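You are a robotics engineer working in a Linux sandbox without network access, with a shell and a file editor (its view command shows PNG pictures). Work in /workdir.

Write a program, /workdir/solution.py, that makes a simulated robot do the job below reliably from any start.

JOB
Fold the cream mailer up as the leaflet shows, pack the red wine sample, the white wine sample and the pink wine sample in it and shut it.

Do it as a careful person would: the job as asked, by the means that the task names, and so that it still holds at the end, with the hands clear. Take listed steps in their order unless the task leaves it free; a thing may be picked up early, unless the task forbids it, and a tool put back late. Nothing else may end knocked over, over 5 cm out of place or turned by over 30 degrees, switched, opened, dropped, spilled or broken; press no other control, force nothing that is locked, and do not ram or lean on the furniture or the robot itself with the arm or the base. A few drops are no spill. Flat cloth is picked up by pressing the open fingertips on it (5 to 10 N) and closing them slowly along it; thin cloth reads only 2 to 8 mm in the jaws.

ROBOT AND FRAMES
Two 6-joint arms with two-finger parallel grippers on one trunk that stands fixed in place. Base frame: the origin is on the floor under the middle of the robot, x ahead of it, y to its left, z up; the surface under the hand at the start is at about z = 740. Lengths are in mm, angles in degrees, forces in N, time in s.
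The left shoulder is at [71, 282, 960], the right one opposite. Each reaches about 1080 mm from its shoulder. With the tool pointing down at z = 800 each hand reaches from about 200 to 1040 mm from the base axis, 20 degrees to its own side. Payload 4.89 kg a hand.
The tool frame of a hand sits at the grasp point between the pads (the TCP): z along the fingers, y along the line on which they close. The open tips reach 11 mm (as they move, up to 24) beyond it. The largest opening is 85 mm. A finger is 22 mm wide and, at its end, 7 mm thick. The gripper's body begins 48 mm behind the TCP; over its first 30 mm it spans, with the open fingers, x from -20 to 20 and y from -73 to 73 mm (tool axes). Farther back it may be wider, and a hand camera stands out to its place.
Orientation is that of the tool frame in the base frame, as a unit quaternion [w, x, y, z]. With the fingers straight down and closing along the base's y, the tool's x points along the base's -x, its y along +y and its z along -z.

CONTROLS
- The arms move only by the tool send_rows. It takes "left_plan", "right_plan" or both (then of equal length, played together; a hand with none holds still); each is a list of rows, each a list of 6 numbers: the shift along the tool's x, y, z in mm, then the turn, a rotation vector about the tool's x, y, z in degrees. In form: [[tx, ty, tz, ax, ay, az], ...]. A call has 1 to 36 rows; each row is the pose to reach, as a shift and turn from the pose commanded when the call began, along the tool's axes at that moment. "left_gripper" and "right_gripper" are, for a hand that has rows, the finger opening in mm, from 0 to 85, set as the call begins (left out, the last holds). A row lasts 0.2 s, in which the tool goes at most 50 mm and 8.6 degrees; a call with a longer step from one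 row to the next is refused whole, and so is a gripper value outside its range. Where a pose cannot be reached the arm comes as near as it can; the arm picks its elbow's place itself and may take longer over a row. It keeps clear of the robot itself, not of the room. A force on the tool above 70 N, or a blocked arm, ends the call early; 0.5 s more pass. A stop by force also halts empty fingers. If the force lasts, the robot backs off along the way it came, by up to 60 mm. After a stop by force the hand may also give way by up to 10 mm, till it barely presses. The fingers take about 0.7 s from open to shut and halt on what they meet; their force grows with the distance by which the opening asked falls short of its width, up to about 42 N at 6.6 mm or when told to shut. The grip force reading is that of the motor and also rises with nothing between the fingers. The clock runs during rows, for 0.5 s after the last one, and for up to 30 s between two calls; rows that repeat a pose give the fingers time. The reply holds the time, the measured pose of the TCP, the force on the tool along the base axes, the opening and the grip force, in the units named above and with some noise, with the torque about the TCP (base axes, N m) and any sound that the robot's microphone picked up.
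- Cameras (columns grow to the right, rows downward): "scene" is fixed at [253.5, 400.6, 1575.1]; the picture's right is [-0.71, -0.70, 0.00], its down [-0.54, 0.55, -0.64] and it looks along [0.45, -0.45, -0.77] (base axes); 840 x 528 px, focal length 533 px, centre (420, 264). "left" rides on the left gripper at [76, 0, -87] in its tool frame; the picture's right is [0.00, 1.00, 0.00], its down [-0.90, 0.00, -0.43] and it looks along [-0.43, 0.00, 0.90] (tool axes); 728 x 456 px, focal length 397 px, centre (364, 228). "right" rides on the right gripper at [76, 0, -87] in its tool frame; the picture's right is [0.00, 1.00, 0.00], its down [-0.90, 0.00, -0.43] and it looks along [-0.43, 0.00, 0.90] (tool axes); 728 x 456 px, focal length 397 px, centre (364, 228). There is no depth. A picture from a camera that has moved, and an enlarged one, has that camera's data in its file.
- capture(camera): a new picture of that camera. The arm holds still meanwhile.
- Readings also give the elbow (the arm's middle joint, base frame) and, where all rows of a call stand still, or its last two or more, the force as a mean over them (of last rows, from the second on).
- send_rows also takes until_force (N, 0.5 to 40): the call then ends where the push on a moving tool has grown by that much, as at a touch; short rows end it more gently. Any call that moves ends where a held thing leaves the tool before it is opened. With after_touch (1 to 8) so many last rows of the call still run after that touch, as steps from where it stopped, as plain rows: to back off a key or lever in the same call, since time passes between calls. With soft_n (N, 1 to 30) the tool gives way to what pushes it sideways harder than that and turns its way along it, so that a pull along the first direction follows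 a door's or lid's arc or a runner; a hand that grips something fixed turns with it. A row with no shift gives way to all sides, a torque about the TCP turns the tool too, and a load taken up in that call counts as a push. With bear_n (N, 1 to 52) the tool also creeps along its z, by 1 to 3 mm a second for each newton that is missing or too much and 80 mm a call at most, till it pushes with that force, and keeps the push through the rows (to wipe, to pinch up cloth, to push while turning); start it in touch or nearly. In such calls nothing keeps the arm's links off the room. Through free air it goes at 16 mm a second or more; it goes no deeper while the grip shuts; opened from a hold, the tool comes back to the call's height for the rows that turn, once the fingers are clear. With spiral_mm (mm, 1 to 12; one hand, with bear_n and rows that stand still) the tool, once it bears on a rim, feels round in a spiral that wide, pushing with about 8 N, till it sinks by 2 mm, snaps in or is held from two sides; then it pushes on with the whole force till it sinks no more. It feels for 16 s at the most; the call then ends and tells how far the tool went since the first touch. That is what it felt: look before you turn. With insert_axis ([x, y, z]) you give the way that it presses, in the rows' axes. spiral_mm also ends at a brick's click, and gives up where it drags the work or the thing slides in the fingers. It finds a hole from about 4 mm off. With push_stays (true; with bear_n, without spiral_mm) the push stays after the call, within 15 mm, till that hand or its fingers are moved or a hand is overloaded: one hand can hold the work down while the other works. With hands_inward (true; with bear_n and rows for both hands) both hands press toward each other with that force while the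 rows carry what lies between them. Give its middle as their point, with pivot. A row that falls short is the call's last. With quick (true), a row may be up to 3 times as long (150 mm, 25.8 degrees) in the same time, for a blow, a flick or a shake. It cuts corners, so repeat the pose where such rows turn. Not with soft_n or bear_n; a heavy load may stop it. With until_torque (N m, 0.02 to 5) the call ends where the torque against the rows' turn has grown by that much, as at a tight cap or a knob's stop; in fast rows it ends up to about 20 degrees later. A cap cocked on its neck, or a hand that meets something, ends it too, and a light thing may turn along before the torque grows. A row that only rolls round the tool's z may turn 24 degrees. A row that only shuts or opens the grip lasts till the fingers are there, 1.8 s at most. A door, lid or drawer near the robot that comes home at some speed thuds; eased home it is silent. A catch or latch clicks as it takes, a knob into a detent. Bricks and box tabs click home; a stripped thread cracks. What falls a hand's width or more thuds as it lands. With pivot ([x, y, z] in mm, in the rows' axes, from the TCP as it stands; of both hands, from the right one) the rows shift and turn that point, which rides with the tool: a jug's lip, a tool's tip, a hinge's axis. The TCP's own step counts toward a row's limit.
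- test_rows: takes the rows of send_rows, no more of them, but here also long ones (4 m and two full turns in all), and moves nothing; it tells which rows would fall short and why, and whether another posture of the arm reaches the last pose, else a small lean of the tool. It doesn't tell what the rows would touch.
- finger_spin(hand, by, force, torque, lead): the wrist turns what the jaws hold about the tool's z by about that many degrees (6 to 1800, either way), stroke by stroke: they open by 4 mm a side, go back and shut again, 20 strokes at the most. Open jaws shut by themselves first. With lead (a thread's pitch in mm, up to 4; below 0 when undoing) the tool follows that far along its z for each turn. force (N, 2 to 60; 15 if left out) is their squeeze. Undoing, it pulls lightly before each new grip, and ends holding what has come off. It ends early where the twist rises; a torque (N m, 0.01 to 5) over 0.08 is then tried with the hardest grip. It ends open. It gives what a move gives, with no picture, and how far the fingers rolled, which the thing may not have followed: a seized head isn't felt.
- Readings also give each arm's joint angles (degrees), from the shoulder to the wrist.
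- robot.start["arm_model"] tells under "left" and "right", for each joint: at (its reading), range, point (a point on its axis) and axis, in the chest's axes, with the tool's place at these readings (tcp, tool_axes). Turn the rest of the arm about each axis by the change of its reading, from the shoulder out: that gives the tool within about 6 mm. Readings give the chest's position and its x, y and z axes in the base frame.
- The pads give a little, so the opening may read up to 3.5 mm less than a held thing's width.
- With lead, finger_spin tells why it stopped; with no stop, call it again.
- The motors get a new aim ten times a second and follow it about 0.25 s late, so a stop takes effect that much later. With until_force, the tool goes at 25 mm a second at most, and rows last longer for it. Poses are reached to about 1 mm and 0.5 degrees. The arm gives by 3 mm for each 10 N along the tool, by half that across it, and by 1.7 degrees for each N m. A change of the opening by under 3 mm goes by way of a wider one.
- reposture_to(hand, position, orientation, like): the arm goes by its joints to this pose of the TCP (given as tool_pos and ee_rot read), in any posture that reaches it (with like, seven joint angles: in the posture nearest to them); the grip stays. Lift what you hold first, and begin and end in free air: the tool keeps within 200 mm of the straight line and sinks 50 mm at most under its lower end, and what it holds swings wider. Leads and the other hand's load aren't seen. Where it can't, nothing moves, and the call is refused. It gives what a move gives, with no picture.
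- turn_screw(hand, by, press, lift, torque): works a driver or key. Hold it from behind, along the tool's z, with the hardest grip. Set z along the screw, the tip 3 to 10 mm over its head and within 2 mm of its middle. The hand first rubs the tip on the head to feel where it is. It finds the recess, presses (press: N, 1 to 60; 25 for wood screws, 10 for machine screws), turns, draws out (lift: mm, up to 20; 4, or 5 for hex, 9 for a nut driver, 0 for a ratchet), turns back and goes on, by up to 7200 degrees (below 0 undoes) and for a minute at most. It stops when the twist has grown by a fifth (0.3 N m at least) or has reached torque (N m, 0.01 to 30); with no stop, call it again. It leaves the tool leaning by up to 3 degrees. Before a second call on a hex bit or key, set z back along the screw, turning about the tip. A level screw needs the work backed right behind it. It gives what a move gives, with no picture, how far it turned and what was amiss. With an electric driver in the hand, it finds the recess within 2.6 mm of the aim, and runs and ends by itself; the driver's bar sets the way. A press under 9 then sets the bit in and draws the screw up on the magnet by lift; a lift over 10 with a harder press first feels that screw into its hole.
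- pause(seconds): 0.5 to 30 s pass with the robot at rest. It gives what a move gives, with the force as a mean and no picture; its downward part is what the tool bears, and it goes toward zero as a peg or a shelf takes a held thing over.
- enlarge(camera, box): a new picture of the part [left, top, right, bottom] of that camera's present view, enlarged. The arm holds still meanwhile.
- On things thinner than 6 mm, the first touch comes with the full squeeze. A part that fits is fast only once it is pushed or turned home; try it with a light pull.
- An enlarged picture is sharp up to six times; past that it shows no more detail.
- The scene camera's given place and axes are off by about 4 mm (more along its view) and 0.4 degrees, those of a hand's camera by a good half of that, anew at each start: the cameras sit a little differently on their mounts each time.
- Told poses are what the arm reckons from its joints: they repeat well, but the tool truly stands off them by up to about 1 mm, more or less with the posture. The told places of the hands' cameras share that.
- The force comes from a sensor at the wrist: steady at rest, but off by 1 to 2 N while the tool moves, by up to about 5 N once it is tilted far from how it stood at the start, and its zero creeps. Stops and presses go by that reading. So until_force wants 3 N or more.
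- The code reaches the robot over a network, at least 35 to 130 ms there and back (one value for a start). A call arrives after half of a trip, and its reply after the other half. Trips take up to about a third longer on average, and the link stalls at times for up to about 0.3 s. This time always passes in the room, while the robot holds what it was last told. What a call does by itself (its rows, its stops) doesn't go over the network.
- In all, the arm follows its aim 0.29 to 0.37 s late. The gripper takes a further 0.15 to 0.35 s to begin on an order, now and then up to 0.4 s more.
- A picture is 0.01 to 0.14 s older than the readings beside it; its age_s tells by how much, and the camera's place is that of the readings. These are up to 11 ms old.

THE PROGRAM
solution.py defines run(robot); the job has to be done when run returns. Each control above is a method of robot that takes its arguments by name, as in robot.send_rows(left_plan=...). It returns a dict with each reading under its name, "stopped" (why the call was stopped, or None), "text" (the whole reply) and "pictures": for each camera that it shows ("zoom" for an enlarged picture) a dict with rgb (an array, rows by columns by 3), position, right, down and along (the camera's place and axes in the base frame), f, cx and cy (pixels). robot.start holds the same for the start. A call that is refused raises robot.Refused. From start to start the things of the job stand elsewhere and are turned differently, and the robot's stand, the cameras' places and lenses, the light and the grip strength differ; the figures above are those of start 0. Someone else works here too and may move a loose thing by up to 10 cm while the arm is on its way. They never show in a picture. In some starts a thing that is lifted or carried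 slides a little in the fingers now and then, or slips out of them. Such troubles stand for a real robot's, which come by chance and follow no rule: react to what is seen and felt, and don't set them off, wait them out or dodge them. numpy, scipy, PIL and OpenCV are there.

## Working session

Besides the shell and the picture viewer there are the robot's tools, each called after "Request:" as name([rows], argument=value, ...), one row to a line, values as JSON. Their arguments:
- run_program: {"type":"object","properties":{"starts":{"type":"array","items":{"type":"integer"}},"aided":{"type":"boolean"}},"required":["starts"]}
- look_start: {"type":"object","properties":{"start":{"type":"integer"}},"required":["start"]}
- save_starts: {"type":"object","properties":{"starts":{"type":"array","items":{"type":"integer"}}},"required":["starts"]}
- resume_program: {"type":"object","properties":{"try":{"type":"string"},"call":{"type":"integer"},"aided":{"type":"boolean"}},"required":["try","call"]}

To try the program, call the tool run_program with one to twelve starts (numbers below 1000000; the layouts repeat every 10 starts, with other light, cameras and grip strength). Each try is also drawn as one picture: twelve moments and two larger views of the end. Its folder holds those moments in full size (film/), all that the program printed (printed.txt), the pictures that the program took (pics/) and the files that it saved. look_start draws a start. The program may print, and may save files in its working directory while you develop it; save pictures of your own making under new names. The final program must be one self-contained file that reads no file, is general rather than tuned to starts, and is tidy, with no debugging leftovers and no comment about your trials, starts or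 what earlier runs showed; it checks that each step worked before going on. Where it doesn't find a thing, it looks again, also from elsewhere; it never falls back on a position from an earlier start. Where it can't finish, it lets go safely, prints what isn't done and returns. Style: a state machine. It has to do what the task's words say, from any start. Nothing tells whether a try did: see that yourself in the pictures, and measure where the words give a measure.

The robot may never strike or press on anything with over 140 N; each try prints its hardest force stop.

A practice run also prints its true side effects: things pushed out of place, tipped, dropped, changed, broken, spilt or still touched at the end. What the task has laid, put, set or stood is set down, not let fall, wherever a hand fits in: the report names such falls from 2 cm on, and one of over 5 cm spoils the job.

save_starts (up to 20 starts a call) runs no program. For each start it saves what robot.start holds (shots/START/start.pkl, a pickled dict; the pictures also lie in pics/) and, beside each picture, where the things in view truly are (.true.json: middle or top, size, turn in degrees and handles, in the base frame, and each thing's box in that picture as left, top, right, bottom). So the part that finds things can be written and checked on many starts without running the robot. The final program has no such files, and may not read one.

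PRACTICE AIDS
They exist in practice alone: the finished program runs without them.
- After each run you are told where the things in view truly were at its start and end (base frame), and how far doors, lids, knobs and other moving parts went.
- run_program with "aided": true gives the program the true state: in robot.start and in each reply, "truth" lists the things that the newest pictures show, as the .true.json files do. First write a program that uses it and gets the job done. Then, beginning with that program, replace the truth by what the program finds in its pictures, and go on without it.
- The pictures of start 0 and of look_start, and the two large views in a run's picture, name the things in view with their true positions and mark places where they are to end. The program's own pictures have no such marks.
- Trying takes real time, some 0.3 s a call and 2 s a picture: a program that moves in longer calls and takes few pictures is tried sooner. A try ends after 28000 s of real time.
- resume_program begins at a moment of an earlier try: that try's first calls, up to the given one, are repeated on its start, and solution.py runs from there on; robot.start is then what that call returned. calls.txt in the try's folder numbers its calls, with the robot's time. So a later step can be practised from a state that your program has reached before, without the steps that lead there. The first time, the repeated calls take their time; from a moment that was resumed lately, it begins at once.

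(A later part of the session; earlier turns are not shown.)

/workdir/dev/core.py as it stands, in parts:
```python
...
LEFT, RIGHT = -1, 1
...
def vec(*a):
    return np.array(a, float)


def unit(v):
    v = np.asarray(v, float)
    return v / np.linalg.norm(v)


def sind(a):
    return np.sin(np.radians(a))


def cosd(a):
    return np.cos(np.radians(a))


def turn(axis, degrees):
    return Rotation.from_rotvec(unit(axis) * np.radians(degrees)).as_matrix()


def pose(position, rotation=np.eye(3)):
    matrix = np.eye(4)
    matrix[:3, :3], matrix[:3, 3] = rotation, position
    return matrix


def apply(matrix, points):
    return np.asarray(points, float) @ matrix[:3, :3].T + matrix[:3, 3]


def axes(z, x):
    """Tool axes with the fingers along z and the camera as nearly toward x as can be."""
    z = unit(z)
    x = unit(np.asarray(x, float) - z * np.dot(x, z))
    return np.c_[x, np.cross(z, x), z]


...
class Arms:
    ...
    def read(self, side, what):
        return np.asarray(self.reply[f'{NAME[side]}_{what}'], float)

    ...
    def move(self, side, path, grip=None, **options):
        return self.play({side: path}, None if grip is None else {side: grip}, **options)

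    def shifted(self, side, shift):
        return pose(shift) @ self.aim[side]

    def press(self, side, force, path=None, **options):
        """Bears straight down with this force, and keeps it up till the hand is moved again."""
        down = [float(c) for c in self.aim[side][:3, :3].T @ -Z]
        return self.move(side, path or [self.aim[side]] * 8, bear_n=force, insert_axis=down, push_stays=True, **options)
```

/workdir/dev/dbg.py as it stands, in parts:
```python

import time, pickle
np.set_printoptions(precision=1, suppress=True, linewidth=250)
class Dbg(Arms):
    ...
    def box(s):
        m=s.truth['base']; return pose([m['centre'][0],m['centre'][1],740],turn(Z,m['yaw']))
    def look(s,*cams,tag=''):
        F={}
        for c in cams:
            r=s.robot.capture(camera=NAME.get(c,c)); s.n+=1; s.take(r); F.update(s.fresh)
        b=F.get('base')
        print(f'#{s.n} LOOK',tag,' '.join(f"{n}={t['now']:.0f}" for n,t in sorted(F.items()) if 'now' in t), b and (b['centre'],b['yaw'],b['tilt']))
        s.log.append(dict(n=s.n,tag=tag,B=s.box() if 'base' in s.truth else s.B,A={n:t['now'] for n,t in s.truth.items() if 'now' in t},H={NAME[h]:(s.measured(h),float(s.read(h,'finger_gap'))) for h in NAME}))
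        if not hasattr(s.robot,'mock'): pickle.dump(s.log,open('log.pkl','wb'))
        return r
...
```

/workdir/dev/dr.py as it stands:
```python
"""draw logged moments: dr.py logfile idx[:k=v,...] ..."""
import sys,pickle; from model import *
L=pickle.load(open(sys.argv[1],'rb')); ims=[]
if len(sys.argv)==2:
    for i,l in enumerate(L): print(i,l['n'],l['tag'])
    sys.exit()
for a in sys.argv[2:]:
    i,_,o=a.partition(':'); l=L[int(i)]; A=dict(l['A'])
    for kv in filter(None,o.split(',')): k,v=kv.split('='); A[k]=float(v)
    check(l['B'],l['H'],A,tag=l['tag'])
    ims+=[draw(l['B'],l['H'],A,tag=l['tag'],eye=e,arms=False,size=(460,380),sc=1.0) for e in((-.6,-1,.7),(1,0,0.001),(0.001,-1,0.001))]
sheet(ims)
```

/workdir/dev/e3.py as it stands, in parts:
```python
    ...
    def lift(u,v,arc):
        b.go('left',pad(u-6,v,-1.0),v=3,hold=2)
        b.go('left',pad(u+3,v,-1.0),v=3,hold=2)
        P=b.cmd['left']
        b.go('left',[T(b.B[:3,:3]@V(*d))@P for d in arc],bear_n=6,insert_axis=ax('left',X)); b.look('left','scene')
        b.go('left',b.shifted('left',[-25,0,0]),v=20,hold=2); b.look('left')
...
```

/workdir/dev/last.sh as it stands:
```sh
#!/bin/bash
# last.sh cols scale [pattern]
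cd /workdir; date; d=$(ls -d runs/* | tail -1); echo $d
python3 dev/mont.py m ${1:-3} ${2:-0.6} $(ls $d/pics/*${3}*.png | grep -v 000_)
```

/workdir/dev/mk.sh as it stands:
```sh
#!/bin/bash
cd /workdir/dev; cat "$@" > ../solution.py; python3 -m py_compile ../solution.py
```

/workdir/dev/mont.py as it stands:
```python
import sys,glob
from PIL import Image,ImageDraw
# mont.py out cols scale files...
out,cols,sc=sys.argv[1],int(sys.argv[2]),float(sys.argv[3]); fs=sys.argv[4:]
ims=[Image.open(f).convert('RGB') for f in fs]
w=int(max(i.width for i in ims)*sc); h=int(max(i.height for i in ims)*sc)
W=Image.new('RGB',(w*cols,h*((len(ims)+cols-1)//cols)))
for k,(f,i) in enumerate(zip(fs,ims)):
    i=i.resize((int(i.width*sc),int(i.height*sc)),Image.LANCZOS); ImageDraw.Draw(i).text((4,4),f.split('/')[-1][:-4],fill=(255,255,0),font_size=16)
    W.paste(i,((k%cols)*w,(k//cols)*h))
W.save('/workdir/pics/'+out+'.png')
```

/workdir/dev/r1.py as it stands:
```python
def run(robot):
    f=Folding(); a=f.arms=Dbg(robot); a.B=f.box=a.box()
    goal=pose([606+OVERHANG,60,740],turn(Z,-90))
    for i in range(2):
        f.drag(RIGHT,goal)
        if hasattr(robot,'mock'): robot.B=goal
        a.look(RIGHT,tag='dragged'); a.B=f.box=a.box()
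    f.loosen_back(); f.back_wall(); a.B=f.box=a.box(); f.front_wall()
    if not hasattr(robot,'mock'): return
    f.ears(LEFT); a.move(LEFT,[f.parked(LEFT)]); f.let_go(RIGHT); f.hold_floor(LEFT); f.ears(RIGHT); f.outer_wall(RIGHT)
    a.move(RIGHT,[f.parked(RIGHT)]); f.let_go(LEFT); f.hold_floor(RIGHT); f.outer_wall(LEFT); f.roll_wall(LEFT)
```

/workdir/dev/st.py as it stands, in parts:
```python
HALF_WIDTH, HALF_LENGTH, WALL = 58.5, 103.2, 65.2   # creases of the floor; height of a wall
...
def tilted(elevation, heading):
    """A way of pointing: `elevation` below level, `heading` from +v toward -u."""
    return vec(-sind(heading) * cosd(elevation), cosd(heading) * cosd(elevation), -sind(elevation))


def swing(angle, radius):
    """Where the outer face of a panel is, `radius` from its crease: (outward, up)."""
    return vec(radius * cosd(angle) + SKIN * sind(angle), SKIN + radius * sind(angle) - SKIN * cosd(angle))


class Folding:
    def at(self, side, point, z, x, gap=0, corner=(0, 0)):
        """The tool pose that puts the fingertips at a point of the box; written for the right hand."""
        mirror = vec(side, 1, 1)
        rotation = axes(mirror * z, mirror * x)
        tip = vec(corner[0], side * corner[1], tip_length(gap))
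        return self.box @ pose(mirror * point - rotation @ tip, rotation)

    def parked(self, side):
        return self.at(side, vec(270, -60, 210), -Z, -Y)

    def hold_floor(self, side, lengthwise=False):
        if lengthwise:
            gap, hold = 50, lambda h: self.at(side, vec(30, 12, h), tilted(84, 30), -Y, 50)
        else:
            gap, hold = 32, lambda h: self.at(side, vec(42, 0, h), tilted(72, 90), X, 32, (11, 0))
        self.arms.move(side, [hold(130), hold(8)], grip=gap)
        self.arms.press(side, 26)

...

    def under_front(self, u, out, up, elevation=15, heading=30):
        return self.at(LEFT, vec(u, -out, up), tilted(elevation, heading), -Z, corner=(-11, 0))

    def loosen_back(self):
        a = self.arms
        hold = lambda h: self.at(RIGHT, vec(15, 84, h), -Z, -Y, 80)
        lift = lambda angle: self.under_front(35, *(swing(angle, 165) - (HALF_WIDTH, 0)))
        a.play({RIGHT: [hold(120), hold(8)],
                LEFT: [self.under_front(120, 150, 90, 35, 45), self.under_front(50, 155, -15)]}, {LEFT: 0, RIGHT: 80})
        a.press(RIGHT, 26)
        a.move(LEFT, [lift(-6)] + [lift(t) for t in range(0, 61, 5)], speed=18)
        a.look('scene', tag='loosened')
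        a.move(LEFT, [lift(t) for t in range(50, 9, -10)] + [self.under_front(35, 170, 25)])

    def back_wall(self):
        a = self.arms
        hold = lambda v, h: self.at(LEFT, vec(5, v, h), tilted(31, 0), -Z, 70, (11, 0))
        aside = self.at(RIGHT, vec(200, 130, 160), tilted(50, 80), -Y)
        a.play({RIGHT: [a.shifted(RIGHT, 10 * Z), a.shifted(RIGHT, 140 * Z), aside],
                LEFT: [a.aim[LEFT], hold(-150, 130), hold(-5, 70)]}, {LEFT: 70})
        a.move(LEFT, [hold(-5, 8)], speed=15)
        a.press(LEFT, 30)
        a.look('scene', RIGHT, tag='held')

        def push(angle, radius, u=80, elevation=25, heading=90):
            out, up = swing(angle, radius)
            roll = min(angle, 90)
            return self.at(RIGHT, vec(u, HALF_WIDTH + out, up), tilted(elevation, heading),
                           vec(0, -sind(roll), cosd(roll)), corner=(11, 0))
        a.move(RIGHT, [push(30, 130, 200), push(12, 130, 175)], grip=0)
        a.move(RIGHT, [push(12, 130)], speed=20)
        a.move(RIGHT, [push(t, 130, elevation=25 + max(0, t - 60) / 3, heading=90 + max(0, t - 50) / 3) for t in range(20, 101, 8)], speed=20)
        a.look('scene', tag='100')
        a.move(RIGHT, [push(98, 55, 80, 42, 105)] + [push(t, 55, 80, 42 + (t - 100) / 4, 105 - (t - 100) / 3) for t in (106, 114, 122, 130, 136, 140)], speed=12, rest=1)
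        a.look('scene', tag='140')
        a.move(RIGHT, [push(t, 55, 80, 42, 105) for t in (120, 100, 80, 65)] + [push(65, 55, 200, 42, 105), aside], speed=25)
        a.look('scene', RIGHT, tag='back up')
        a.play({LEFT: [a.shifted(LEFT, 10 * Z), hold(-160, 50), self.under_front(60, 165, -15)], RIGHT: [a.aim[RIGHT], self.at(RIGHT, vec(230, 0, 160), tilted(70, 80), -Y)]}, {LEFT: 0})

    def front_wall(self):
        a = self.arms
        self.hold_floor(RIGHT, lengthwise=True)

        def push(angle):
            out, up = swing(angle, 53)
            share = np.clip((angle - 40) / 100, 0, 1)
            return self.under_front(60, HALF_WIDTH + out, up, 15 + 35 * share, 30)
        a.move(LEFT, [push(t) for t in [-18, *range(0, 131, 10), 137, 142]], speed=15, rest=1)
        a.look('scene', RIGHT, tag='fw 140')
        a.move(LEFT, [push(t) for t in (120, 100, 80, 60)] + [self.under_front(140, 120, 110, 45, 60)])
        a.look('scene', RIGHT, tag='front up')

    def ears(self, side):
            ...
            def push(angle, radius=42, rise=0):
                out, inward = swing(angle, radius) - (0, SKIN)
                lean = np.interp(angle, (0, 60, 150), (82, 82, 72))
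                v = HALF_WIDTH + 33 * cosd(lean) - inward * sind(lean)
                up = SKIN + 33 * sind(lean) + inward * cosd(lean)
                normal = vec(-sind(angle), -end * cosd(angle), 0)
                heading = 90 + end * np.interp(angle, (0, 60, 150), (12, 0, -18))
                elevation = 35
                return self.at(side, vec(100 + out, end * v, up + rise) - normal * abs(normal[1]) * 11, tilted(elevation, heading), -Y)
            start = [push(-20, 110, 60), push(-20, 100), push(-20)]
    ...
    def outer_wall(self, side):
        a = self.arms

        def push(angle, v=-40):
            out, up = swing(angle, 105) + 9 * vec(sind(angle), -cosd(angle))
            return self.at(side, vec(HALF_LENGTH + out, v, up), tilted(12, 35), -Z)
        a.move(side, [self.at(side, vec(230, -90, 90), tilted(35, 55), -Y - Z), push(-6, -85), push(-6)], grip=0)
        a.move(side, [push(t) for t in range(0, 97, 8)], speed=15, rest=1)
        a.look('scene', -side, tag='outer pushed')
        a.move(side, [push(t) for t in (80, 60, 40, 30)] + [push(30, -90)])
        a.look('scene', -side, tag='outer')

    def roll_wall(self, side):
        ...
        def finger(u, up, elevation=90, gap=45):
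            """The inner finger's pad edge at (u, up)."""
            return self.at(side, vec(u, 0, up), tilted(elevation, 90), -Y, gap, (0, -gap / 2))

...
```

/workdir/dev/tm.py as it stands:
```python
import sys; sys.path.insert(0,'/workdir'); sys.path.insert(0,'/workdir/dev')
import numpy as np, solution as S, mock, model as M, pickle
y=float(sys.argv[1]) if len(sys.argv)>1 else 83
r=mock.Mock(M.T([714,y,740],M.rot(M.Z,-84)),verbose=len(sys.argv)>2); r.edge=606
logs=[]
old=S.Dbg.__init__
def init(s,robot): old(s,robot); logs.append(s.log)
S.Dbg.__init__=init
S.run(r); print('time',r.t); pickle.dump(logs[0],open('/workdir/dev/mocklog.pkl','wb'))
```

```bash
cd /workdir/dev; python3 - <<'E'
s=open('st.py').read()
s=s.replace("elevation=15, heading=30):","elevation=35, heading=12):")
s=s.replace("15 + 35 * share, 30)","35 + 17 * share, 12 + 18 * share)")
s=s.replace("self.under_front(120, 150, 90, 35, 45)","self.under_front(80, 145, 60, 55, 20)")
s=s.replace("self.under_front(50, 155, -15)","self.under_front(35, 145, -18)").replace("self.under_front(60, 165, -15)","self.under_front(60, 145, -18)")
s=s.replace("lift(-6)","lift(-7)").replace("self.under_front(35, 170, 25)","self.under_front(35, 145, 20)")
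s=s.replace("hold(-150, 130), hold(-5, 70)","self.under_front(20, 140, 110), hold(-5, 70)").replace("hold(-160, 50)","self.under_front(30, 140, 40)")
s=s.replace("self.under_front(140, 120, 110, 45, 60)","self.under_front(140, 100, 110, 55, 50)")
s=s.replace("tilted(12, 35), -Z)","tilted(35, 12), -Z, corner=(-11, 0))").replace("vec(230, -90, 90), tilted(35, 55), -Y - Z), push(-6, -85)","vec(215, -85, 70), tilted(55, 20), -Y), push(-9, -75)").replace("push(-6)]","push(-9)]").replace("push(30, -90)","push(30, -80)")
s=s.replace("swing(angle, 105) + 9 * vec(sind(angle), -cosd(angle))","swing(angle, 105) + 9 * sind(angle) * vec(sind(angle), -cosd(angle))")
s=s.replace("(0, -gap / 2)","(0, gap / 2)")
open('st.py','w').write(s)
E
./mk.sh core.py dbg.py st.py r1.py; for y in 83; do python3 tm.py $y | grep -v LOOK; done
python3 dr.py mocklog.pkl 4:bw=100 5:bw=138 7:bw=75,fw=138 11:bw=72,fw=75,lfe=80,lbe=150
```

```text
#78 t=130 left 10rows D=429 q5=75 q6=10 dq=21 gg=208 aa=242 tab=291 arm=999 q3=146 <<<<
time 157.1999999999999
100 | l D449 q[ 30  55 113 224 115 -16] ARMLOW -8 table:cam3.0 fw:cam4.8 | r D611 q[  6  41  83 111  40   7] lid:pad-0.7 rlw:pad2.6 | grips 94 arms 150
140 | l D449 q[ 30  55 113 224 115 -16] ARMLOW -8 table:cam3.0 fw:cam4.8 bw:pad5.4 lid:base-0.8 tf:plug-1.4 | r D540 q[  9  42  97 145  52 -11] bw:pad-1.4 rbe:back3.1 | grips 41 arms 113
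fw 140 | l D363 q[ 11  37 127 201  78  15] fw:pad-1.3 | r D602 q[ 27  46  85 137  90 -27] table:pad3.0 base:pad0.1 fw:spr-1.2 | grips 40 arms 70
ear pushed | l D452 q[ -5  45 113 176  37 -12] lbe:pad-1.4 | r D602 q[ 27  46  85 137  90 -27] table:pad3.0 base:pad0.1 | grips 41 arms 93
```

View /workdir/pics/v.png

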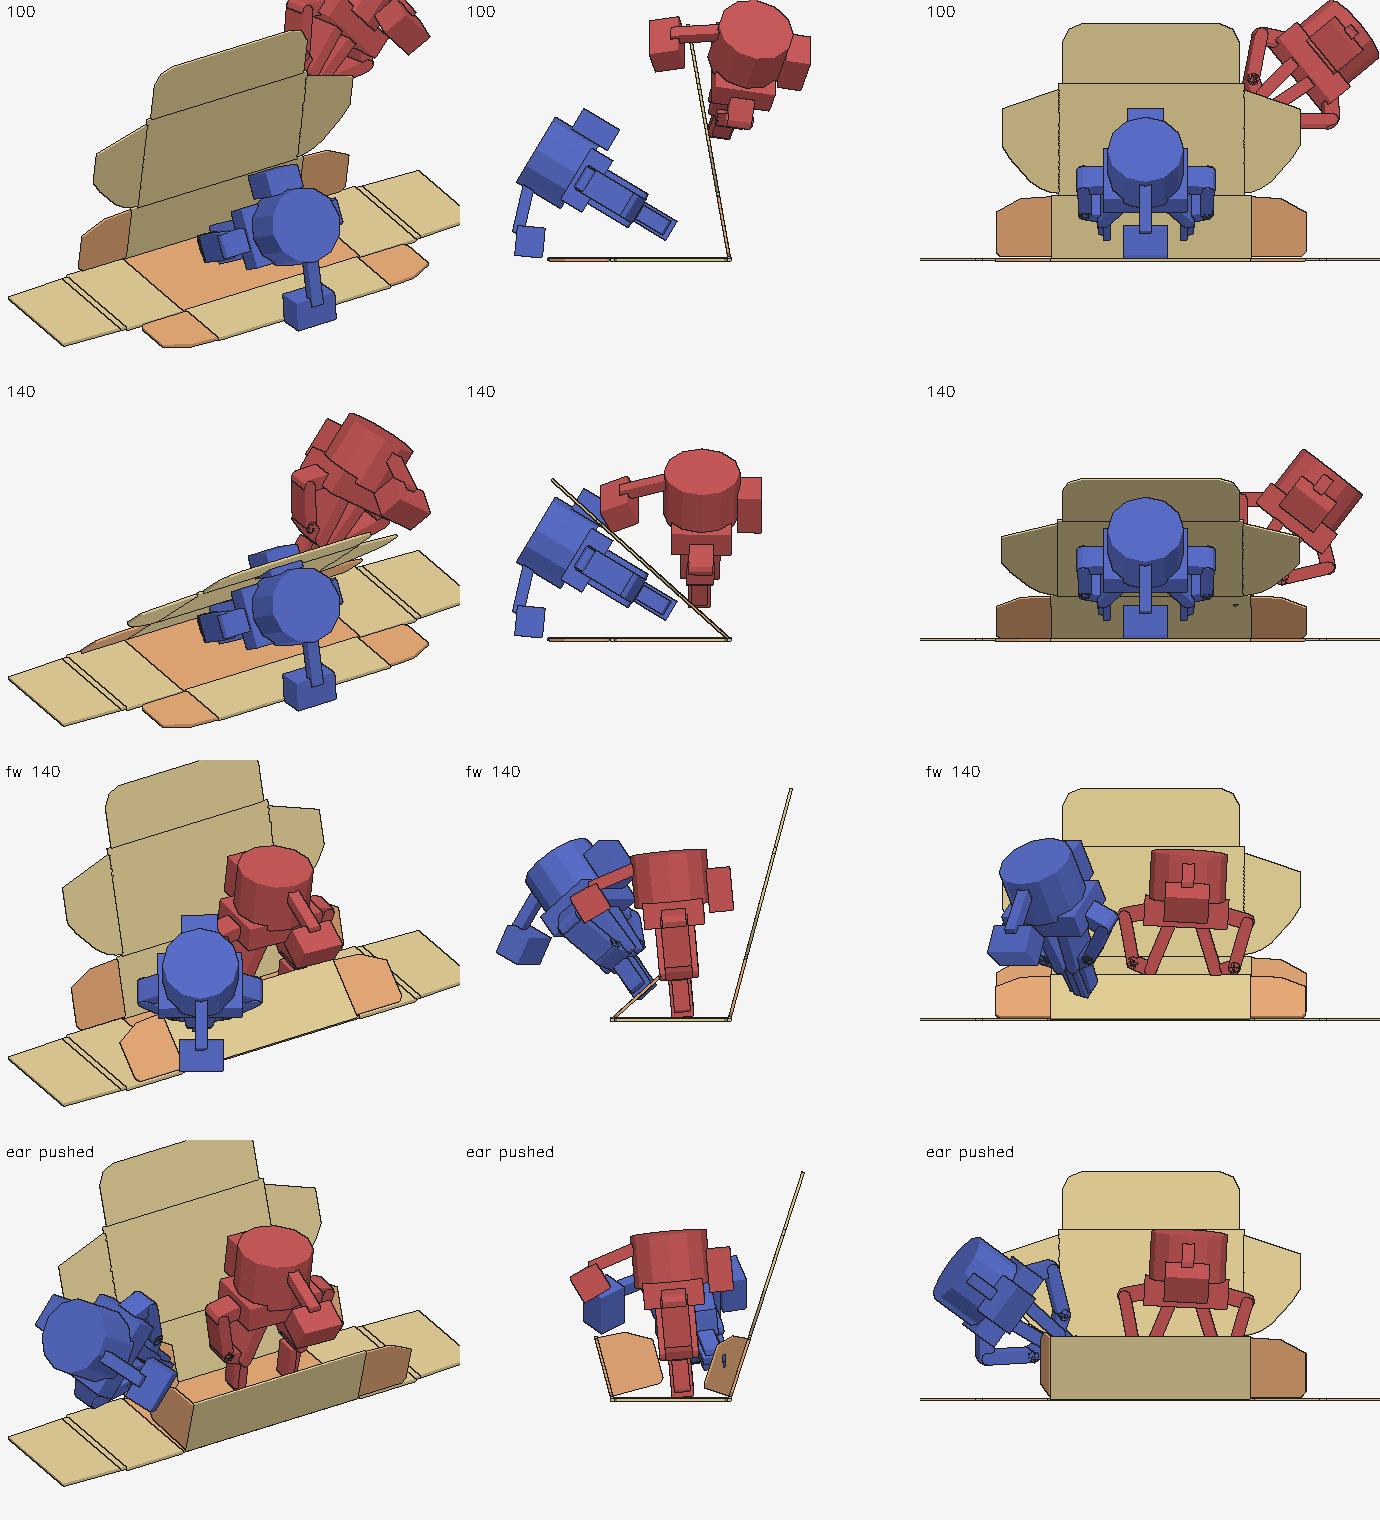

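```bash
cd /workdir/dev; python3 - <<'E'
s=open('st.py').read()
s=s.replace('''    def parked(self''','''    def touch(self, side, point, way, z, x):
        """The pose in which the shut fingers' leading corner is at `point` when they push along `way`."""
        along = axes(z, x).T @ unit(way)
        return self.at(side, point, z, x, 0, np.clip(3 * along[:2], -1, 1) * (11, 7))

    def parked(self''')
s=s.replace('''    def under_front(self, u, out, up, elevation=35, heading=12):
        return self.at(LEFT, vec(u, -out, up), tilted(elevation, heading), -Z, corner=(-11, 0))''','''    def under_front(self, u, out, up, elevation=35, heading=12, angle=0):
        return self.touch(LEFT, vec(u, -out, up), vec(0, sind(angle), cosd(angle)), tilted(elevation, heading), -Z)''')
s=s.replace("*(swing(angle, 165) - (HALF_WIDTH, 0)))","*(swing(angle, 165) - (HALF_WIDTH, 0)), angle=angle)")
s=s.replace("tilted(31, 0), -Z, 70","tilted(38, 0), -Z, 70").replace("hold(-5, ","hold(-8, ")
s=s.replace('''            return self.at(RIGHT, vec(u, HALF_WIDTH + out, up), tilted(elevation, heading),
                           vec(0, -sind(roll), cosd(roll)), corner=(11, 0))''','''            return self.touch(RIGHT, vec(u, HALF_WIDTH + out, up), vec(0, -sind(angle), cosd(angle)),
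                              tilted(elevation, heading), vec(0, -sind(roll), cosd(roll)))''')
s=s.replace("swing(angle, 53)","swing(angle, 51)").replace("12 + 18 * share)","12 + 18 * share, angle)")
s=s.replace("vec(30, 12, h), tilted(84, 30)","vec(30, 19, h), -Z")
s=s.replace('''                elevation = 35
                return self.at(side, vec(100 + out, end * v, up + rise) - normal * abs(normal[1]) * 11, tilted(elevation, heading), -Y)''','''                return self.touch(side, vec(100 + out, end * v, up + rise), normal, tilted(35, heading), -Y)''')
s=s.replace('''swing(angle, 105) + 9 * sind(angle) * vec(sind(angle), -cosd(angle))
            return self.at(side, vec(HALF_LENGTH + out, v, up), tilted(35, 12), -Z, corner=(-11, 0))''','''swing(angle, 105)
            return self.touch(side, vec(HALF_LENGTH + out, v, up), vec(-sind(angle), 0, cosd(angle)), tilted(35, 15), -Z)''')
open('st.py','w').write(s)
E
./mk.sh core.py dbg.py st.py r1.py; for y in 83; do python3 tm.py $y | grep -v LOOK; done
python3 dr.py mocklog.pkl 4:bw=100 5:bw=138 7:bw=75,fw=138 9:bw=75,fw=72,lfe=150 11:bw=72,fw=75,lfe=80,lbe=150 17:bw=75,fw=75,lfe=80,lbe=80,rbe=90,rfe=90,row=90
```

```text
#78 t=132 left 10rows D=429 q5=72 q6=13 dq=21 gg=210 aa=242 tab=291 arm=999 q3=146 <<<<
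time 159.39999999999992
100 | l D446 q[ 29  52 114 215 112 -19] ARMLOW 14 table:cam3.0 base:pad2.3 | r D612 q[  6  41  83 111  40   7] lid:pad-0.3 rlw:pad3.7 | grips 102 arms 141
140 | l D446 q[ 29  52 114 215 112 -19] ARMLOW 14 table:cam3.0 base:pad2.3 lid:base-1.1 tf:plug-0.8 | r D543 q[ 10  42  97 145  52 -12] bw:pad-1.4 | grips 42 arms 105
fw 140 | l D372 q[ 12  37 126 199  79  14] fw:pad-1.3 | r D636 q[ 27  49  78 127  90 -27] table:pad3.0 base:pad0.1 lid:plug5.4 | grips 30 arms 63
ear pushed | l D504 q[ -4  40 104 115  41  25] lfe:pad-1.4 | r D636 q[ 27  49  78 127  90 -27] table:pad3.0 base:pad0.1 lid:plug5.4 | grips 48 arms 85
ear pushed | l D453 q[ -4  45 113 177  37 -12] lbe:pad-1.4 | r D636 q[ 27  49  78 127  90 -27] table:pad3.0 base:pad0.1 | grips 33 arms 82
outer pushed | l D513 q[ 11  38 102 144  72  79] table:pad3.0 base:pad0.1 | r D383 q[ 28  39 124 217 100  -7] riw:pad-1.4 | grips 100 arms 137
```

Request:
run_program(starts=[3], aided=true)

```text
start 3: the program ran to its end; ended at 171 s after 103 calls; force stops 5, the hardest at 102 N; side effects: club box is still touched; picture: runs/013_start3/film.png
truly, at the start (base frame, mm): cream mailer middle [714.0, 83.0, 741.0], turned -84.0 degrees; red wine sample middle [801.0, 374.0, 748.0], turned -155.0 degrees; cream mailer inside top [718.0, 84.0, 743.0], turned -84.0 degrees; white wine sample middle [1004.0, 289.0, 748.0], turned -152.0 degrees; pink wine sample middle [980.0, -104.0, 748.0], turned -32.0 degrees; cream mailer left front ear middle [611.0, 198.0, 741.0], turned to -0.0 degrees (shut 90.0, open 0.0); cream mailer left inner wall middle [691.0, 289.0, 741.0], turned to 0.0 degrees (shut 90.0, open 0.0); cream mailer left wall top middle [695.0, 254.0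, 741.0], turned to 0.0 degrees (shut 90.0, open 0.0); cream mailer left outer wall middle [699.0, 218.0, 741.0], turned to -0.0 degrees (shut 90.0, open 0.0); cream mailer right front ear middle [639.0, -52.0, 741.0], turned to -0.0 degrees (shut 90.0, open 0.0); cream mailer right inner wall middle [737.0, -123.0, 741.0], turned to 0.0 degrees (shut 90.0, open 0.0); cream mailer right wall top middle [734.0, -88.0, 741.0], turned to 0.0 degrees (shut 90.0, open 0.0); cream mailer front wall middle [624.0, 73.0, 741.0], turned to 0.0 degrees (shut 90.0, open 0.0); cream mailer left back ear middle [789.0, 218.0, 741.0], turned to 0.0 degrees (shut 90.0, open 0.0); cream mailer right outer wall middle [730.0, -52.0, 741.0], turned to -0.0 degrees (shut 90.0, open 0.0); cream mailer right back ear middle [818.0, -32.0, 741.0], turned to 0.0 degrees (shut 90.0, open 0.0)
truly, at the end (base frame, mm): cream mailer middle [715.0, 65.0, 741.0], turned -91.0 degrees; red wine sample middle [801.0, 374.0, 748.0], turned -155.0 degrees; cream mailer inside top [719.0, 65.0, 743.0], turned -91.0 degrees; white wine sample middle [1004.0, 289.0, 748.0], turned -152.0 degrees; pink wine sample middle [980.0, -104.0, 748.0], turned -32.0 degrees; cream mailer front wall middle [632.0, 67.0, 762.0], turned to 38.4 degrees (shut 90.0, open 0.0); cream mailer right outer wall middle [712.0, -71.0, 742.0], turned to 0.0 degrees (shut 90.0, open 0.0); cream mailer right front ear middle [630.0, -59.0, 761.0], turned to 0.7 degrees (shut 90.0, open 0.0); cream mailer back wall middle [805.0, 63.0, 752.0], turned to 18.0 degrees (shut 90.0, open 0.0); cream mailer right back ear middle [801.0, -63.0, 751.0], turned to 0.1 degrees (shut 90.0, open 0.0); cream mailer right inner wall middle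 [711.0, -142.0, 742.0], turned to 0.0 degrees (shut 90.0, open 0.0); cream mailer left front ear middle [651.0, 169.0, 781.0], turned to 83.6 degrees (shut 90.0, open 0.0); cream mailer left outer wall middle [718.0, 201.0, 742.0], turned to 0.1 degrees (shut 90.0, open 0.0); cream mailer lid middle [890.0, 61.0, 778.0], turned to -0.8 degrees (shut 90.0, open 0.0); cream mailer right lid wing middle [888.0, -55.0, 779.0], turned to 0.1 degrees (shut 90.0, open 0.0); cream mailer left back ear middle [806.0, 189.0, 751.0], turned to 0.0 degrees (shut 90.0, open 0.0)
truly, parts that move: cream mailer left front ear turns from 90 (shut) to 0 (open) degrees: -0 at the start, -0 to 160.1 on the way, 83.6 at the end; cream mailer left inner wall turns from 90 (shut) to 0 (open) degrees: 0 at the start, -0.1 to 0 on the way, -0.1 at the end; cream mailer left wall top turns from 90 (shut) to 0 (open) degrees: 0 at the start, -0.1 to 0 on the way, -0.1 at the end; cream mailer left outer wall turns from 90 (shut) to 0 (open) degrees: -0 at the start, -0 to 2.6 on the way, 0.1 at the end; cream mailer right front ear turns from 90 (shut) to 0 (open) degrees: -0 at the start, -0 to 0.8 on the way, 0.7 at the end; cream mailer right inner wall turns from 90 (shut) to 0 (open) degrees: 0 at the start, -0.1 to 0.1 on the way, 0 at the end; cream mailer right wall top turns from 90 (shut) to 0 (open) degrees: 0 at the start, -0.1 to 0 on the way, -0.1 at the end; cream mailer front wall turns from 90 (shut) to 0 (open) degrees: 0 at the start, 0 to 45.9 on the way, 38.4 at the end
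e=0 low=0 lwt=-0 rbe=0 rfe=0 riw=-0 row=0 rwt=-0 ([706.0, 57.0, 763.0], -87.0, 22)
#35 LOOK fw 140 bw=18 fw=18 lbe=0 lfe=0 lid=-1 low=0 rbe=0 rfe=0 riw=-0 rlw=0 row=1 rwt=-0 ([707.0, 58.0, 741.0], -88.0, 0)
#38 LOOK front up bw=19 fw=45 lbe=0 lfe=0 lid=-1 low=0 rbe=0 rfe=0 rlw=0 row=0 rwt=-0 ([715.0, 63.0, 741.0], -93.0, 0)
#42 LOOK ear pushed bw=19 fw=38 lbe=0 lfe=160 liw=-0 low=0 lwt=-0 rbe=0 rfe=0 row=0 rwt=-0 ([715.0, 63.0, 741.0], -93.0, 0)
#44 LOOK ear bw=19 fw=38 lfe=84 lid=-1 liw=-0 low=0 lwt=-0 rbe=0 rfe=0 row=0 rwt=-0 ([714.0, 63.0, 741.0], -93.0, 0)
#48 LOOK ear pushed bw=19 fw=38 lbe=0 lfe=84 liw=-0 low=0 lwt=-0 rbe=0 rfe=0 row=0 rwt=-0 ([714.0, 63.0, 741.0], -93.0, 0)
#50 LOOK ear bw=19 fw=38 lfe=84 lid=-1 liw=-0 low=0 lwt=-0 rbe=0 rfe=0 row=0 rwt=-0 ([714.0, 63.0, 741.0], -93.0, 0)
#58 LOOK ear pushed bw=19 fw=38 lbe=0 lfe=84 lid=-0 liw=-0 low=0 lwt=-0 rbe=0 rfe=1 riw=-0 row=0 rwt=-0 ([712.0, 65.0, 743.0], -93.0, 2)
#60 LOOK ear bw=18 fw=38 lbe=0 lfe=84 low=0 lwt=-0 rbe=0 rfe=1 riw=-0 row=0 rwt=-0 ([712.0, 65.0, 743.0], -93.0, 2)
#64 LOOK ear pushed bw=18 fw=38 lbe=0 lfe=84 low=0 lwt=-0 rbe=0 rfe=1 riw=-0 row=0 rwt=-0 ([712.0, 65.0, 743.0], -93.0, 2)
#66 LOOK ear bw=18 fw=38 lbe=0 lfe=84 low=0 lwt=-0 rbe=0 rfe=1 riw=-0 row=0 rwt=-0 ([712.0, 65.0, 743.0], -93.0, 2)
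#70 LOOK outer pushed bw=18 fw=38 lbe=0 lfe=84 liw=-0 low=0 lwt=-0 rfe=1 riw=0 row=0 rwt=-0 ([715.0, 65.0, 744.0], -91.0, 2)
#73 LOOK outer bw=17 fw=38 lbe=0 lfe=84 liw=-0 low=0 lwt=-0 rfe=1 riw=0 row=0 rwt=-0 ([715.0, 65.0, 743.0], -91.0, 2)
#81 LOOK outer pushed bw=18 fw=38 lfe=84 lid=-1 liw=-0 low=0 lwt=-0 rbe=0 rfe=1 riw=0 row=0 rwt=-0 ([715.0, 65.0, 741.0], -91.0, 0)
#84 LOOK outer bw=18 fw=38 lfe=84 lid=-1 liw=-0 low=0 lwt=-0 rbe=0 rfe=1 riw=0 row=0 ([715.0, 65.0, 741.0], -91.0, 0)
#88 LOOK over bw=18 fw=38 lbe=0 lfe=84 lid=-1 liw=-0 low=0 lwt=-0 rbe=0 rfe=1 row=0 ([715.0, 65.0, 741.0], -91.0, 0)
#90 LOOK down bw=18 fw=38 lbe=0 lfe=84 lid=-1 liw=-0 low=0 lwt=-0 rbe=0 rfe=1 row=0 ([715.0, 65.0, 741.0], -91.0, 0)
#94 LOOK gap 24 bw=18 fw=38 lbe=0 lfe=84 lid=-1 liw=-0 low=0 lwt=-0 rbe=0 rfe=1 row=0 ([715.0, 65.0, 741.0], -91.0, 0)
#97 LOOK gap 12 bw=18 fw=38 lbe=0 lfe=84 lid=-1 liw=-0 low=0 lwt=-0 rbe=0 rfe=1 row=0 ([715.0, 65.0, 741.0], -91.0, 0)
#99 LOOK gap 0 bw=18 fw=38 lbe=0 lfe=84 lid=-1 liw=-0 low=0 lwt=-0 rbe=0 rfe=1 row=0 ([715.0, 65.0, 741.0], -91.0, 0)
#103 LOOK rolled bw=18 fw=38 lbe=0 lfe=84 lid=-1 low=0 rbe=0 rfe=1 riw=0 rlw=0 row=0 ([715.0, 65.0, 741.0], -91.0, 0)
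```

```bash
cd /workdir; head -9 runs/013_start3/printed.txt | cut -c1-250; sed -n 1,36p runs/013_start3/calls.txt | tr '\n' ';'; dev/last.sh 3 0.6 >/dev/null; python3 dev/mont.py m 3 0.7 $(ls runs/013_start3/pics/*.png | grep -v 000_ | head -9)
```

```text
#5 LOOK dragged bw=-0 fw=0 lbe=0 lfe=0 lid=0 low=0 lwt=-0 rbe=0 rfe=0 row=0 rwt=-0 ([649.0, 67.0, 741.0], -85.0, 0)
#10 LOOK dragged bw=0 fw=0 lbe=0 lfe=0 lid=-0 low=0 lwt=-0 rbe=0 rfe=0 row=0 rwt=-0 ([642.0, 63.0, 742.0], -86.0, 0)
#14 LOOK loosened bw=56 fw=9 lbe=0 lfe=0 lid=0 llw=0 low=2 rbe=0 rfe=0 rlw=0 row=2 ([669.0, 65.0, 790.0], -86.0, 56)
#20 LOOK held bw=22 fw=1 lbe=0 lfe=0 lid=0 low=0 lwt=-0 rbe=0 rfe=0 row=0 rwt=-0 ([706.0, 57.0, 764.0], -87.0, 22)
#24 LOOK 100 bw=22 fw=1 lbe=0 lfe=0 low=0 lwt=-0 rbe=0 rfe=0 riw=-0 row=0 rwt=-0 ([706.0, 57.0, 764.0], -87.0, 22)
#26 LOOK 140 bw=21 fw=2 lbe=0 lfe=0 low=0 lwt=-0 rbe=0 rfe=0 riw=-0 row=0 rwt=-0 ([705.0, 57.0, 763.0], -87.0, 21)
#29 LOOK back up bw=21 fw=1 lbe=0 lfe=0 low=0 lwt=-0 rbe=0 rfe=0 riw=-0 row=0 rwt=-0 ([706.0, 57.0, 763.0], -87.0, 22)
#35 LOOK fw 140 bw=18 fw=18 lbe=0 lfe=0 lid=-1 low=0 rbe=0 rfe=0 riw=-0 rlw=0 row=1 rwt=-0 ([707.0, 58.0, 741.0], -88.0, 0)
#38 LOOK front up bw=19 fw=45 lbe=0 lfe=0 lid=-1 low=0 rbe=0 rfe=0 rlw=0 row=0 rwt=-0 ([715.0, 63.0, 741.0], -93.0, 0)
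1 3.3 s send_rows;2 5.7 s send_rows;3 8.9 s send_rows;4 10.1 s send_rows;5 10.3 s capture;6 12.3 s send_rows;7 14.6 s send_rows;8 16.2 s send_rows;9 17.4 s send_rows;10 17.6 s capture;11 20.4 s send_rows;12 22.8 s send_rows;13 27.0 s send_rows;14 27.1 s capture;15 29.1 s send_rows;16 30.4 s send_rows;17 33.4 s send_rows;18 35.8 s send_rows;19 35.9 s capture;20 36.0 s capture;21 39.6 s send_rows;22 41.4 s send_rows;23 45.6 s send_rows;24 45.7 s capture;25 49.3 s send_rows;26 49.4 s capture;27 54.3 s send_rows;28 54.5 s capture;29 54.6 s capture;30 56.0 s send_rows;31 59.7 s send_rows;32 63.4 s send_rows;33 65.0 s send_rows;34 65.1 s capture;35 65.3 s capture;36 68.4 s send_rows;
```

View /workdir/pics/m.png

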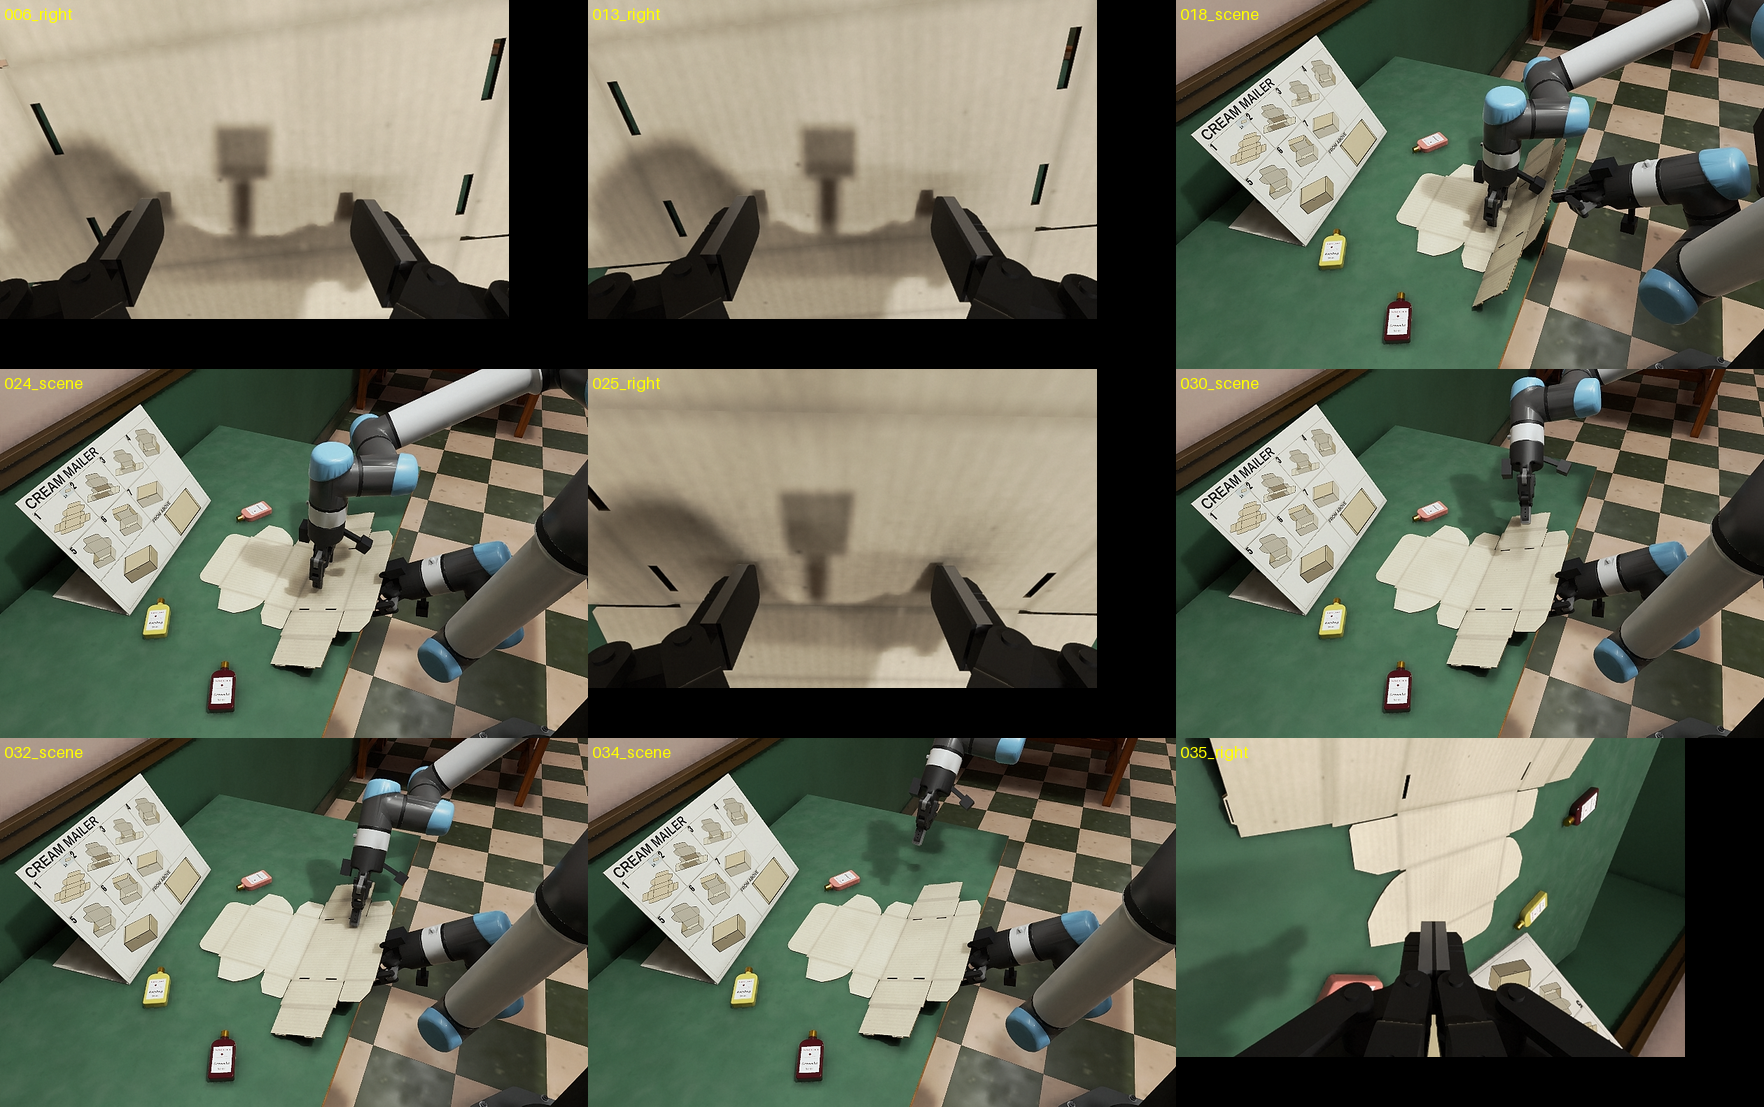

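```bash
cd /workdir/dev; sed -i "s/hasattr(s.robot,'mock')/MOCK/g" dbg.py; sed -i "s/hasattr(robot,'mock')/MOCK/g" r1.py; sed -i 's/^import time, pickle/import time, pickle\nMOCK=False/' dbg.py; sed -i 's/^S.run(r)/S.MOCK=True; S.run(r)/' tm.py
cat >> dbg.py <<'E'
        if r['stopped'] and not s.allow or 'out of reach' in r['text']:
            s.look('scene',LEFT,RIGHT,tag='ABORT'); raise SystemExit
    allow=False
E
./mk.sh core.py dbg.py st.py r1.py; python3 tm.py 83 | grep -v LOOK
```

```text
#78 t=132 left 10rows D=429 q5=72 q6=13 dq=21 gg=210 aa=242 tab=291 arm=999 q3=146 <<<<
time 159.39999999999992
```

Request:
run_program(starts=[3], aided=true)

```text
start 3: the program ran to its end; ended at 10 s after 7 calls; force stops 0; side effects: none; picture: runs/014_start3/film.png
truly, at the start (base frame, mm): cream mailer middle [714.0, 83.0, 741.0], turned -84.0 degrees; red wine sample middle [801.0, 374.0, 748.0], turned -155.0 degrees; cream mailer inside top [718.0, 84.0, 743.0], turned -84.0 degrees; white wine sample middle [1004.0, 289.0, 748.0], turned -152.0 degrees; pink wine sample middle [980.0, -104.0, 748.0], turned -32.0 degrees; cream mailer left front ear middle [611.0, 198.0, 741.0], turned to -0.0 degrees (shut 90.0, open 0.0); cream mailer left inner wall middle [691.0, 289.0, 741.0], turned to 0.0 degrees (shut 90.0, open 0.0); cream mailer left wall top middle [695.0, 254.0, 741.0], turned to 0.0 degrees (shut 90.0, open 0.0); cream mailer left outer wall middle [699.0, 218.0, 741.0], turned to -0.0 degrees (shut 90.0, open 0.0); cream mailer right front ear middle [639.0, -52.0, 741.0], turned to -0.0 degrees (shut 90.0, open 0.0); cream mailer right inner wall middle [737.0, -123.0, 741.0], turned to 0.0 degrees (shut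 90.0, open 0.0); cream mailer right wall top middle [734.0, -88.0, 741.0], turned to 0.0 degrees (shut 90.0, open 0.0); cream mailer front wall middle [624.0, 73.0, 741.0], turned to 0.0 degrees (shut 90.0, open 0.0); cream mailer left back ear middle [789.0, 218.0, 741.0], turned to 0.0 degrees (shut 90.0, open 0.0); cream mailer right outer wall middle [730.0, -52.0, 741.0], turned to -0.0 degrees (shut 90.0, open 0.0); cream mailer right back ear middle [818.0, -32.0, 741.0], turned to 0.0 degrees (shut 90.0, open 0.0)
truly, at the end (base frame, mm): cream mailer middle [649.0, 67.0, 741.0], turned -85.0 degrees; red wine sample middle [801.0, 374.0, 748.0], turned -155.0 degrees; cream mailer inside top [653.0, 68.0, 743.0], turned -85.0 degrees; white wine sample middle [1004.0, 289.0, 748.0], turned -152.0 degrees; pink wine sample middle [980.0, -104.0, 748.0], turned -32.0 degrees; cream mailer back wall middle [740.0, 75.0, 741.0], turned to -0.0 degrees (shut 90.0, open 0.0); cream mailer front wall middle [558.0, 60.0, 742.0], turned to 0.1 degrees (shut 90.0, open 0.0); cream mailer right outer wall middle [659.0, -68.0, 742.0], turned to 0.0 degrees (shut 90.0, open 0.0); cream mailer right back ear middle [748.0, -51.0, 742.0], turned to 0.3 degrees (shut 90.0, open 0.0); cream mailer left outer wall middle [638.0, 203.0, 742.0], turned to 0.1 degrees (shut 90.0, open 0.0); cream mailer left back ear middle [728.0, 200.0, 742.0], turned to 0.4 degrees (shut 90.0, open 0.0); cream mailer right front ear middle [569.0, -65.0, 742.0], turned to 0.0 degrees (shut 90.0, open 0.0); cream mailer lid middle [829.0, 82.0, 742.0], turned to 0.0 degrees (shut 90.0, open 0.0); cream mailer left front ear middle [549.0, 186.0, 742.0], turned to 0.4 degrees (shut 90.0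, open 0.0); cream mailer left wall top middle [635.0, 239.0, 742.0], turned to -0.0 degrees (shut 90.0, open 0.0); cream mailer right lid wing middle [838.0, -34.0, 742.0], turned to 0.2 degrees (shut 90.0, open 0.0)
truly, parts that move: cream mailer left front ear turns from 90 (shut) to 0 (open) degrees: -0 at the start, -0 to 0.4 on the way, 0.4 at the end; cream mailer left inner wall turns from 90 (shut) to 0 (open) degrees: 0 at the start, 0 to 0 on the way, 0 at the end; cream mailer left wall top turns from 90 (shut) to 0 (open) degrees: 0 at the start, 0 to 0 on the way, -0 at the end; cream mailer left outer wall turns from 90 (shut) to 0 (open) degrees: -0 at the start, -0 to 0.1 on the way, 0.1 at the end; cream mailer right front ear turns from 90 (shut) to 0 (open) degrees: -0 at the start, -0 to -0 on the way, 0 at the end; cream mailer right inner wall turns from 90 (shut) to 0 (open) degrees: 0 at the start, 0 to 0 on the way, 0 at the end; cream mailer right wall top turns from 90 (shut) to 0 (open) degrees: 0 at the start, 0 to 0 on the way, -0 at the end; cream mailer front wall turns from 90 (shut) to 0 (open) degrees: 0 at the start, 0 to 0.1 on the way, 0.1 at the end
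#1 t=3.4 (4) | l[-250.7 -137.4  246.1] F[-0.7  0.2  0.4] g85.2 | r[-0.9 30.2  8. ] F[-0.1 -0.2  0.2] g80.3 
#2 t=5.8 (8) | l[-250.8 -137.7  246.4] F[-0.6  0.2  0.6] g85.2 | r[-0.7 30.2  2.7] F[-0.4 -1.5 13.1] g82.2 
#3 t=8.3 (15) | l[-250.8 -137.5  246.2] F[-0.7  0.2  0.4] g85.2 | r[ 16.8 -47.6  -0.1] F[-0.7  3.6 11.9] g84.0 
#4 t=9.6 (17) | l[-250.8 -137.1  245.3] F[-0.3  0.1 -0.2] g85.2 | r[ 17.  -48.9  17.5] F[-0.3  0.5 -0.3] g79.7 ['stopped in row 4 (right hand): the held thing left the tool; the commanded pose is now the measured one']
#7 LOOK ABORT bw=-0 fw=0 lbe=0 lfe=0 lid=0 low=0 lwt=-0 rbe=0 rfe=0 rlw=0 row=0 rwt=-0 ([649.0, 67.0, 741.0], -85.0, 0)
```

```bash
cd /workdir/dev; cat > r2.py <<'E'
def run(robot):
    f=Folding(); a=f.arms=Dbg(robot); a.allow=True; a.B=f.box=a.box(); s=1
    for gap,el,F in ((80,90,6),(45,90,8),(80,65,8),(60,60,16),(0,90,8)):
        print('variant',gap,el,F); a.B=f.box=a.box()
        h=lambda z:f.at(RIGHT,vec(0,20,z),tilted(el,0),-Y,gap,(11*(el<90),0))
        a.move(RIGHT,[h(40),h(7)],grip=gap); a.press(RIGHT,F); a.look(RIGHT)
        a.press(RIGHT,F,[pose([0,-50*s,0])@a.aim[RIGHT]],speed=10,rest=2); a.look(RIGHT,tag=f'shift {-50*s}')
        c=apply(a.box(),[0,20,0])
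        a.press(RIGHT,F,[pose(c)@pose([0,0,0],turn(Z,k*s))@pose(-c)@a.aim[RIGHT] for k in (4,8,12,16,20)],rest=2); a.look(RIGHT,tag=f'turn {20*s}')
        a.move(RIGHT,[a.shifted(RIGHT,20*Z)],grip=85); s=-s
E
./mk.sh core.py dbg.py st.py r2.py
```

```text
(no output)
```

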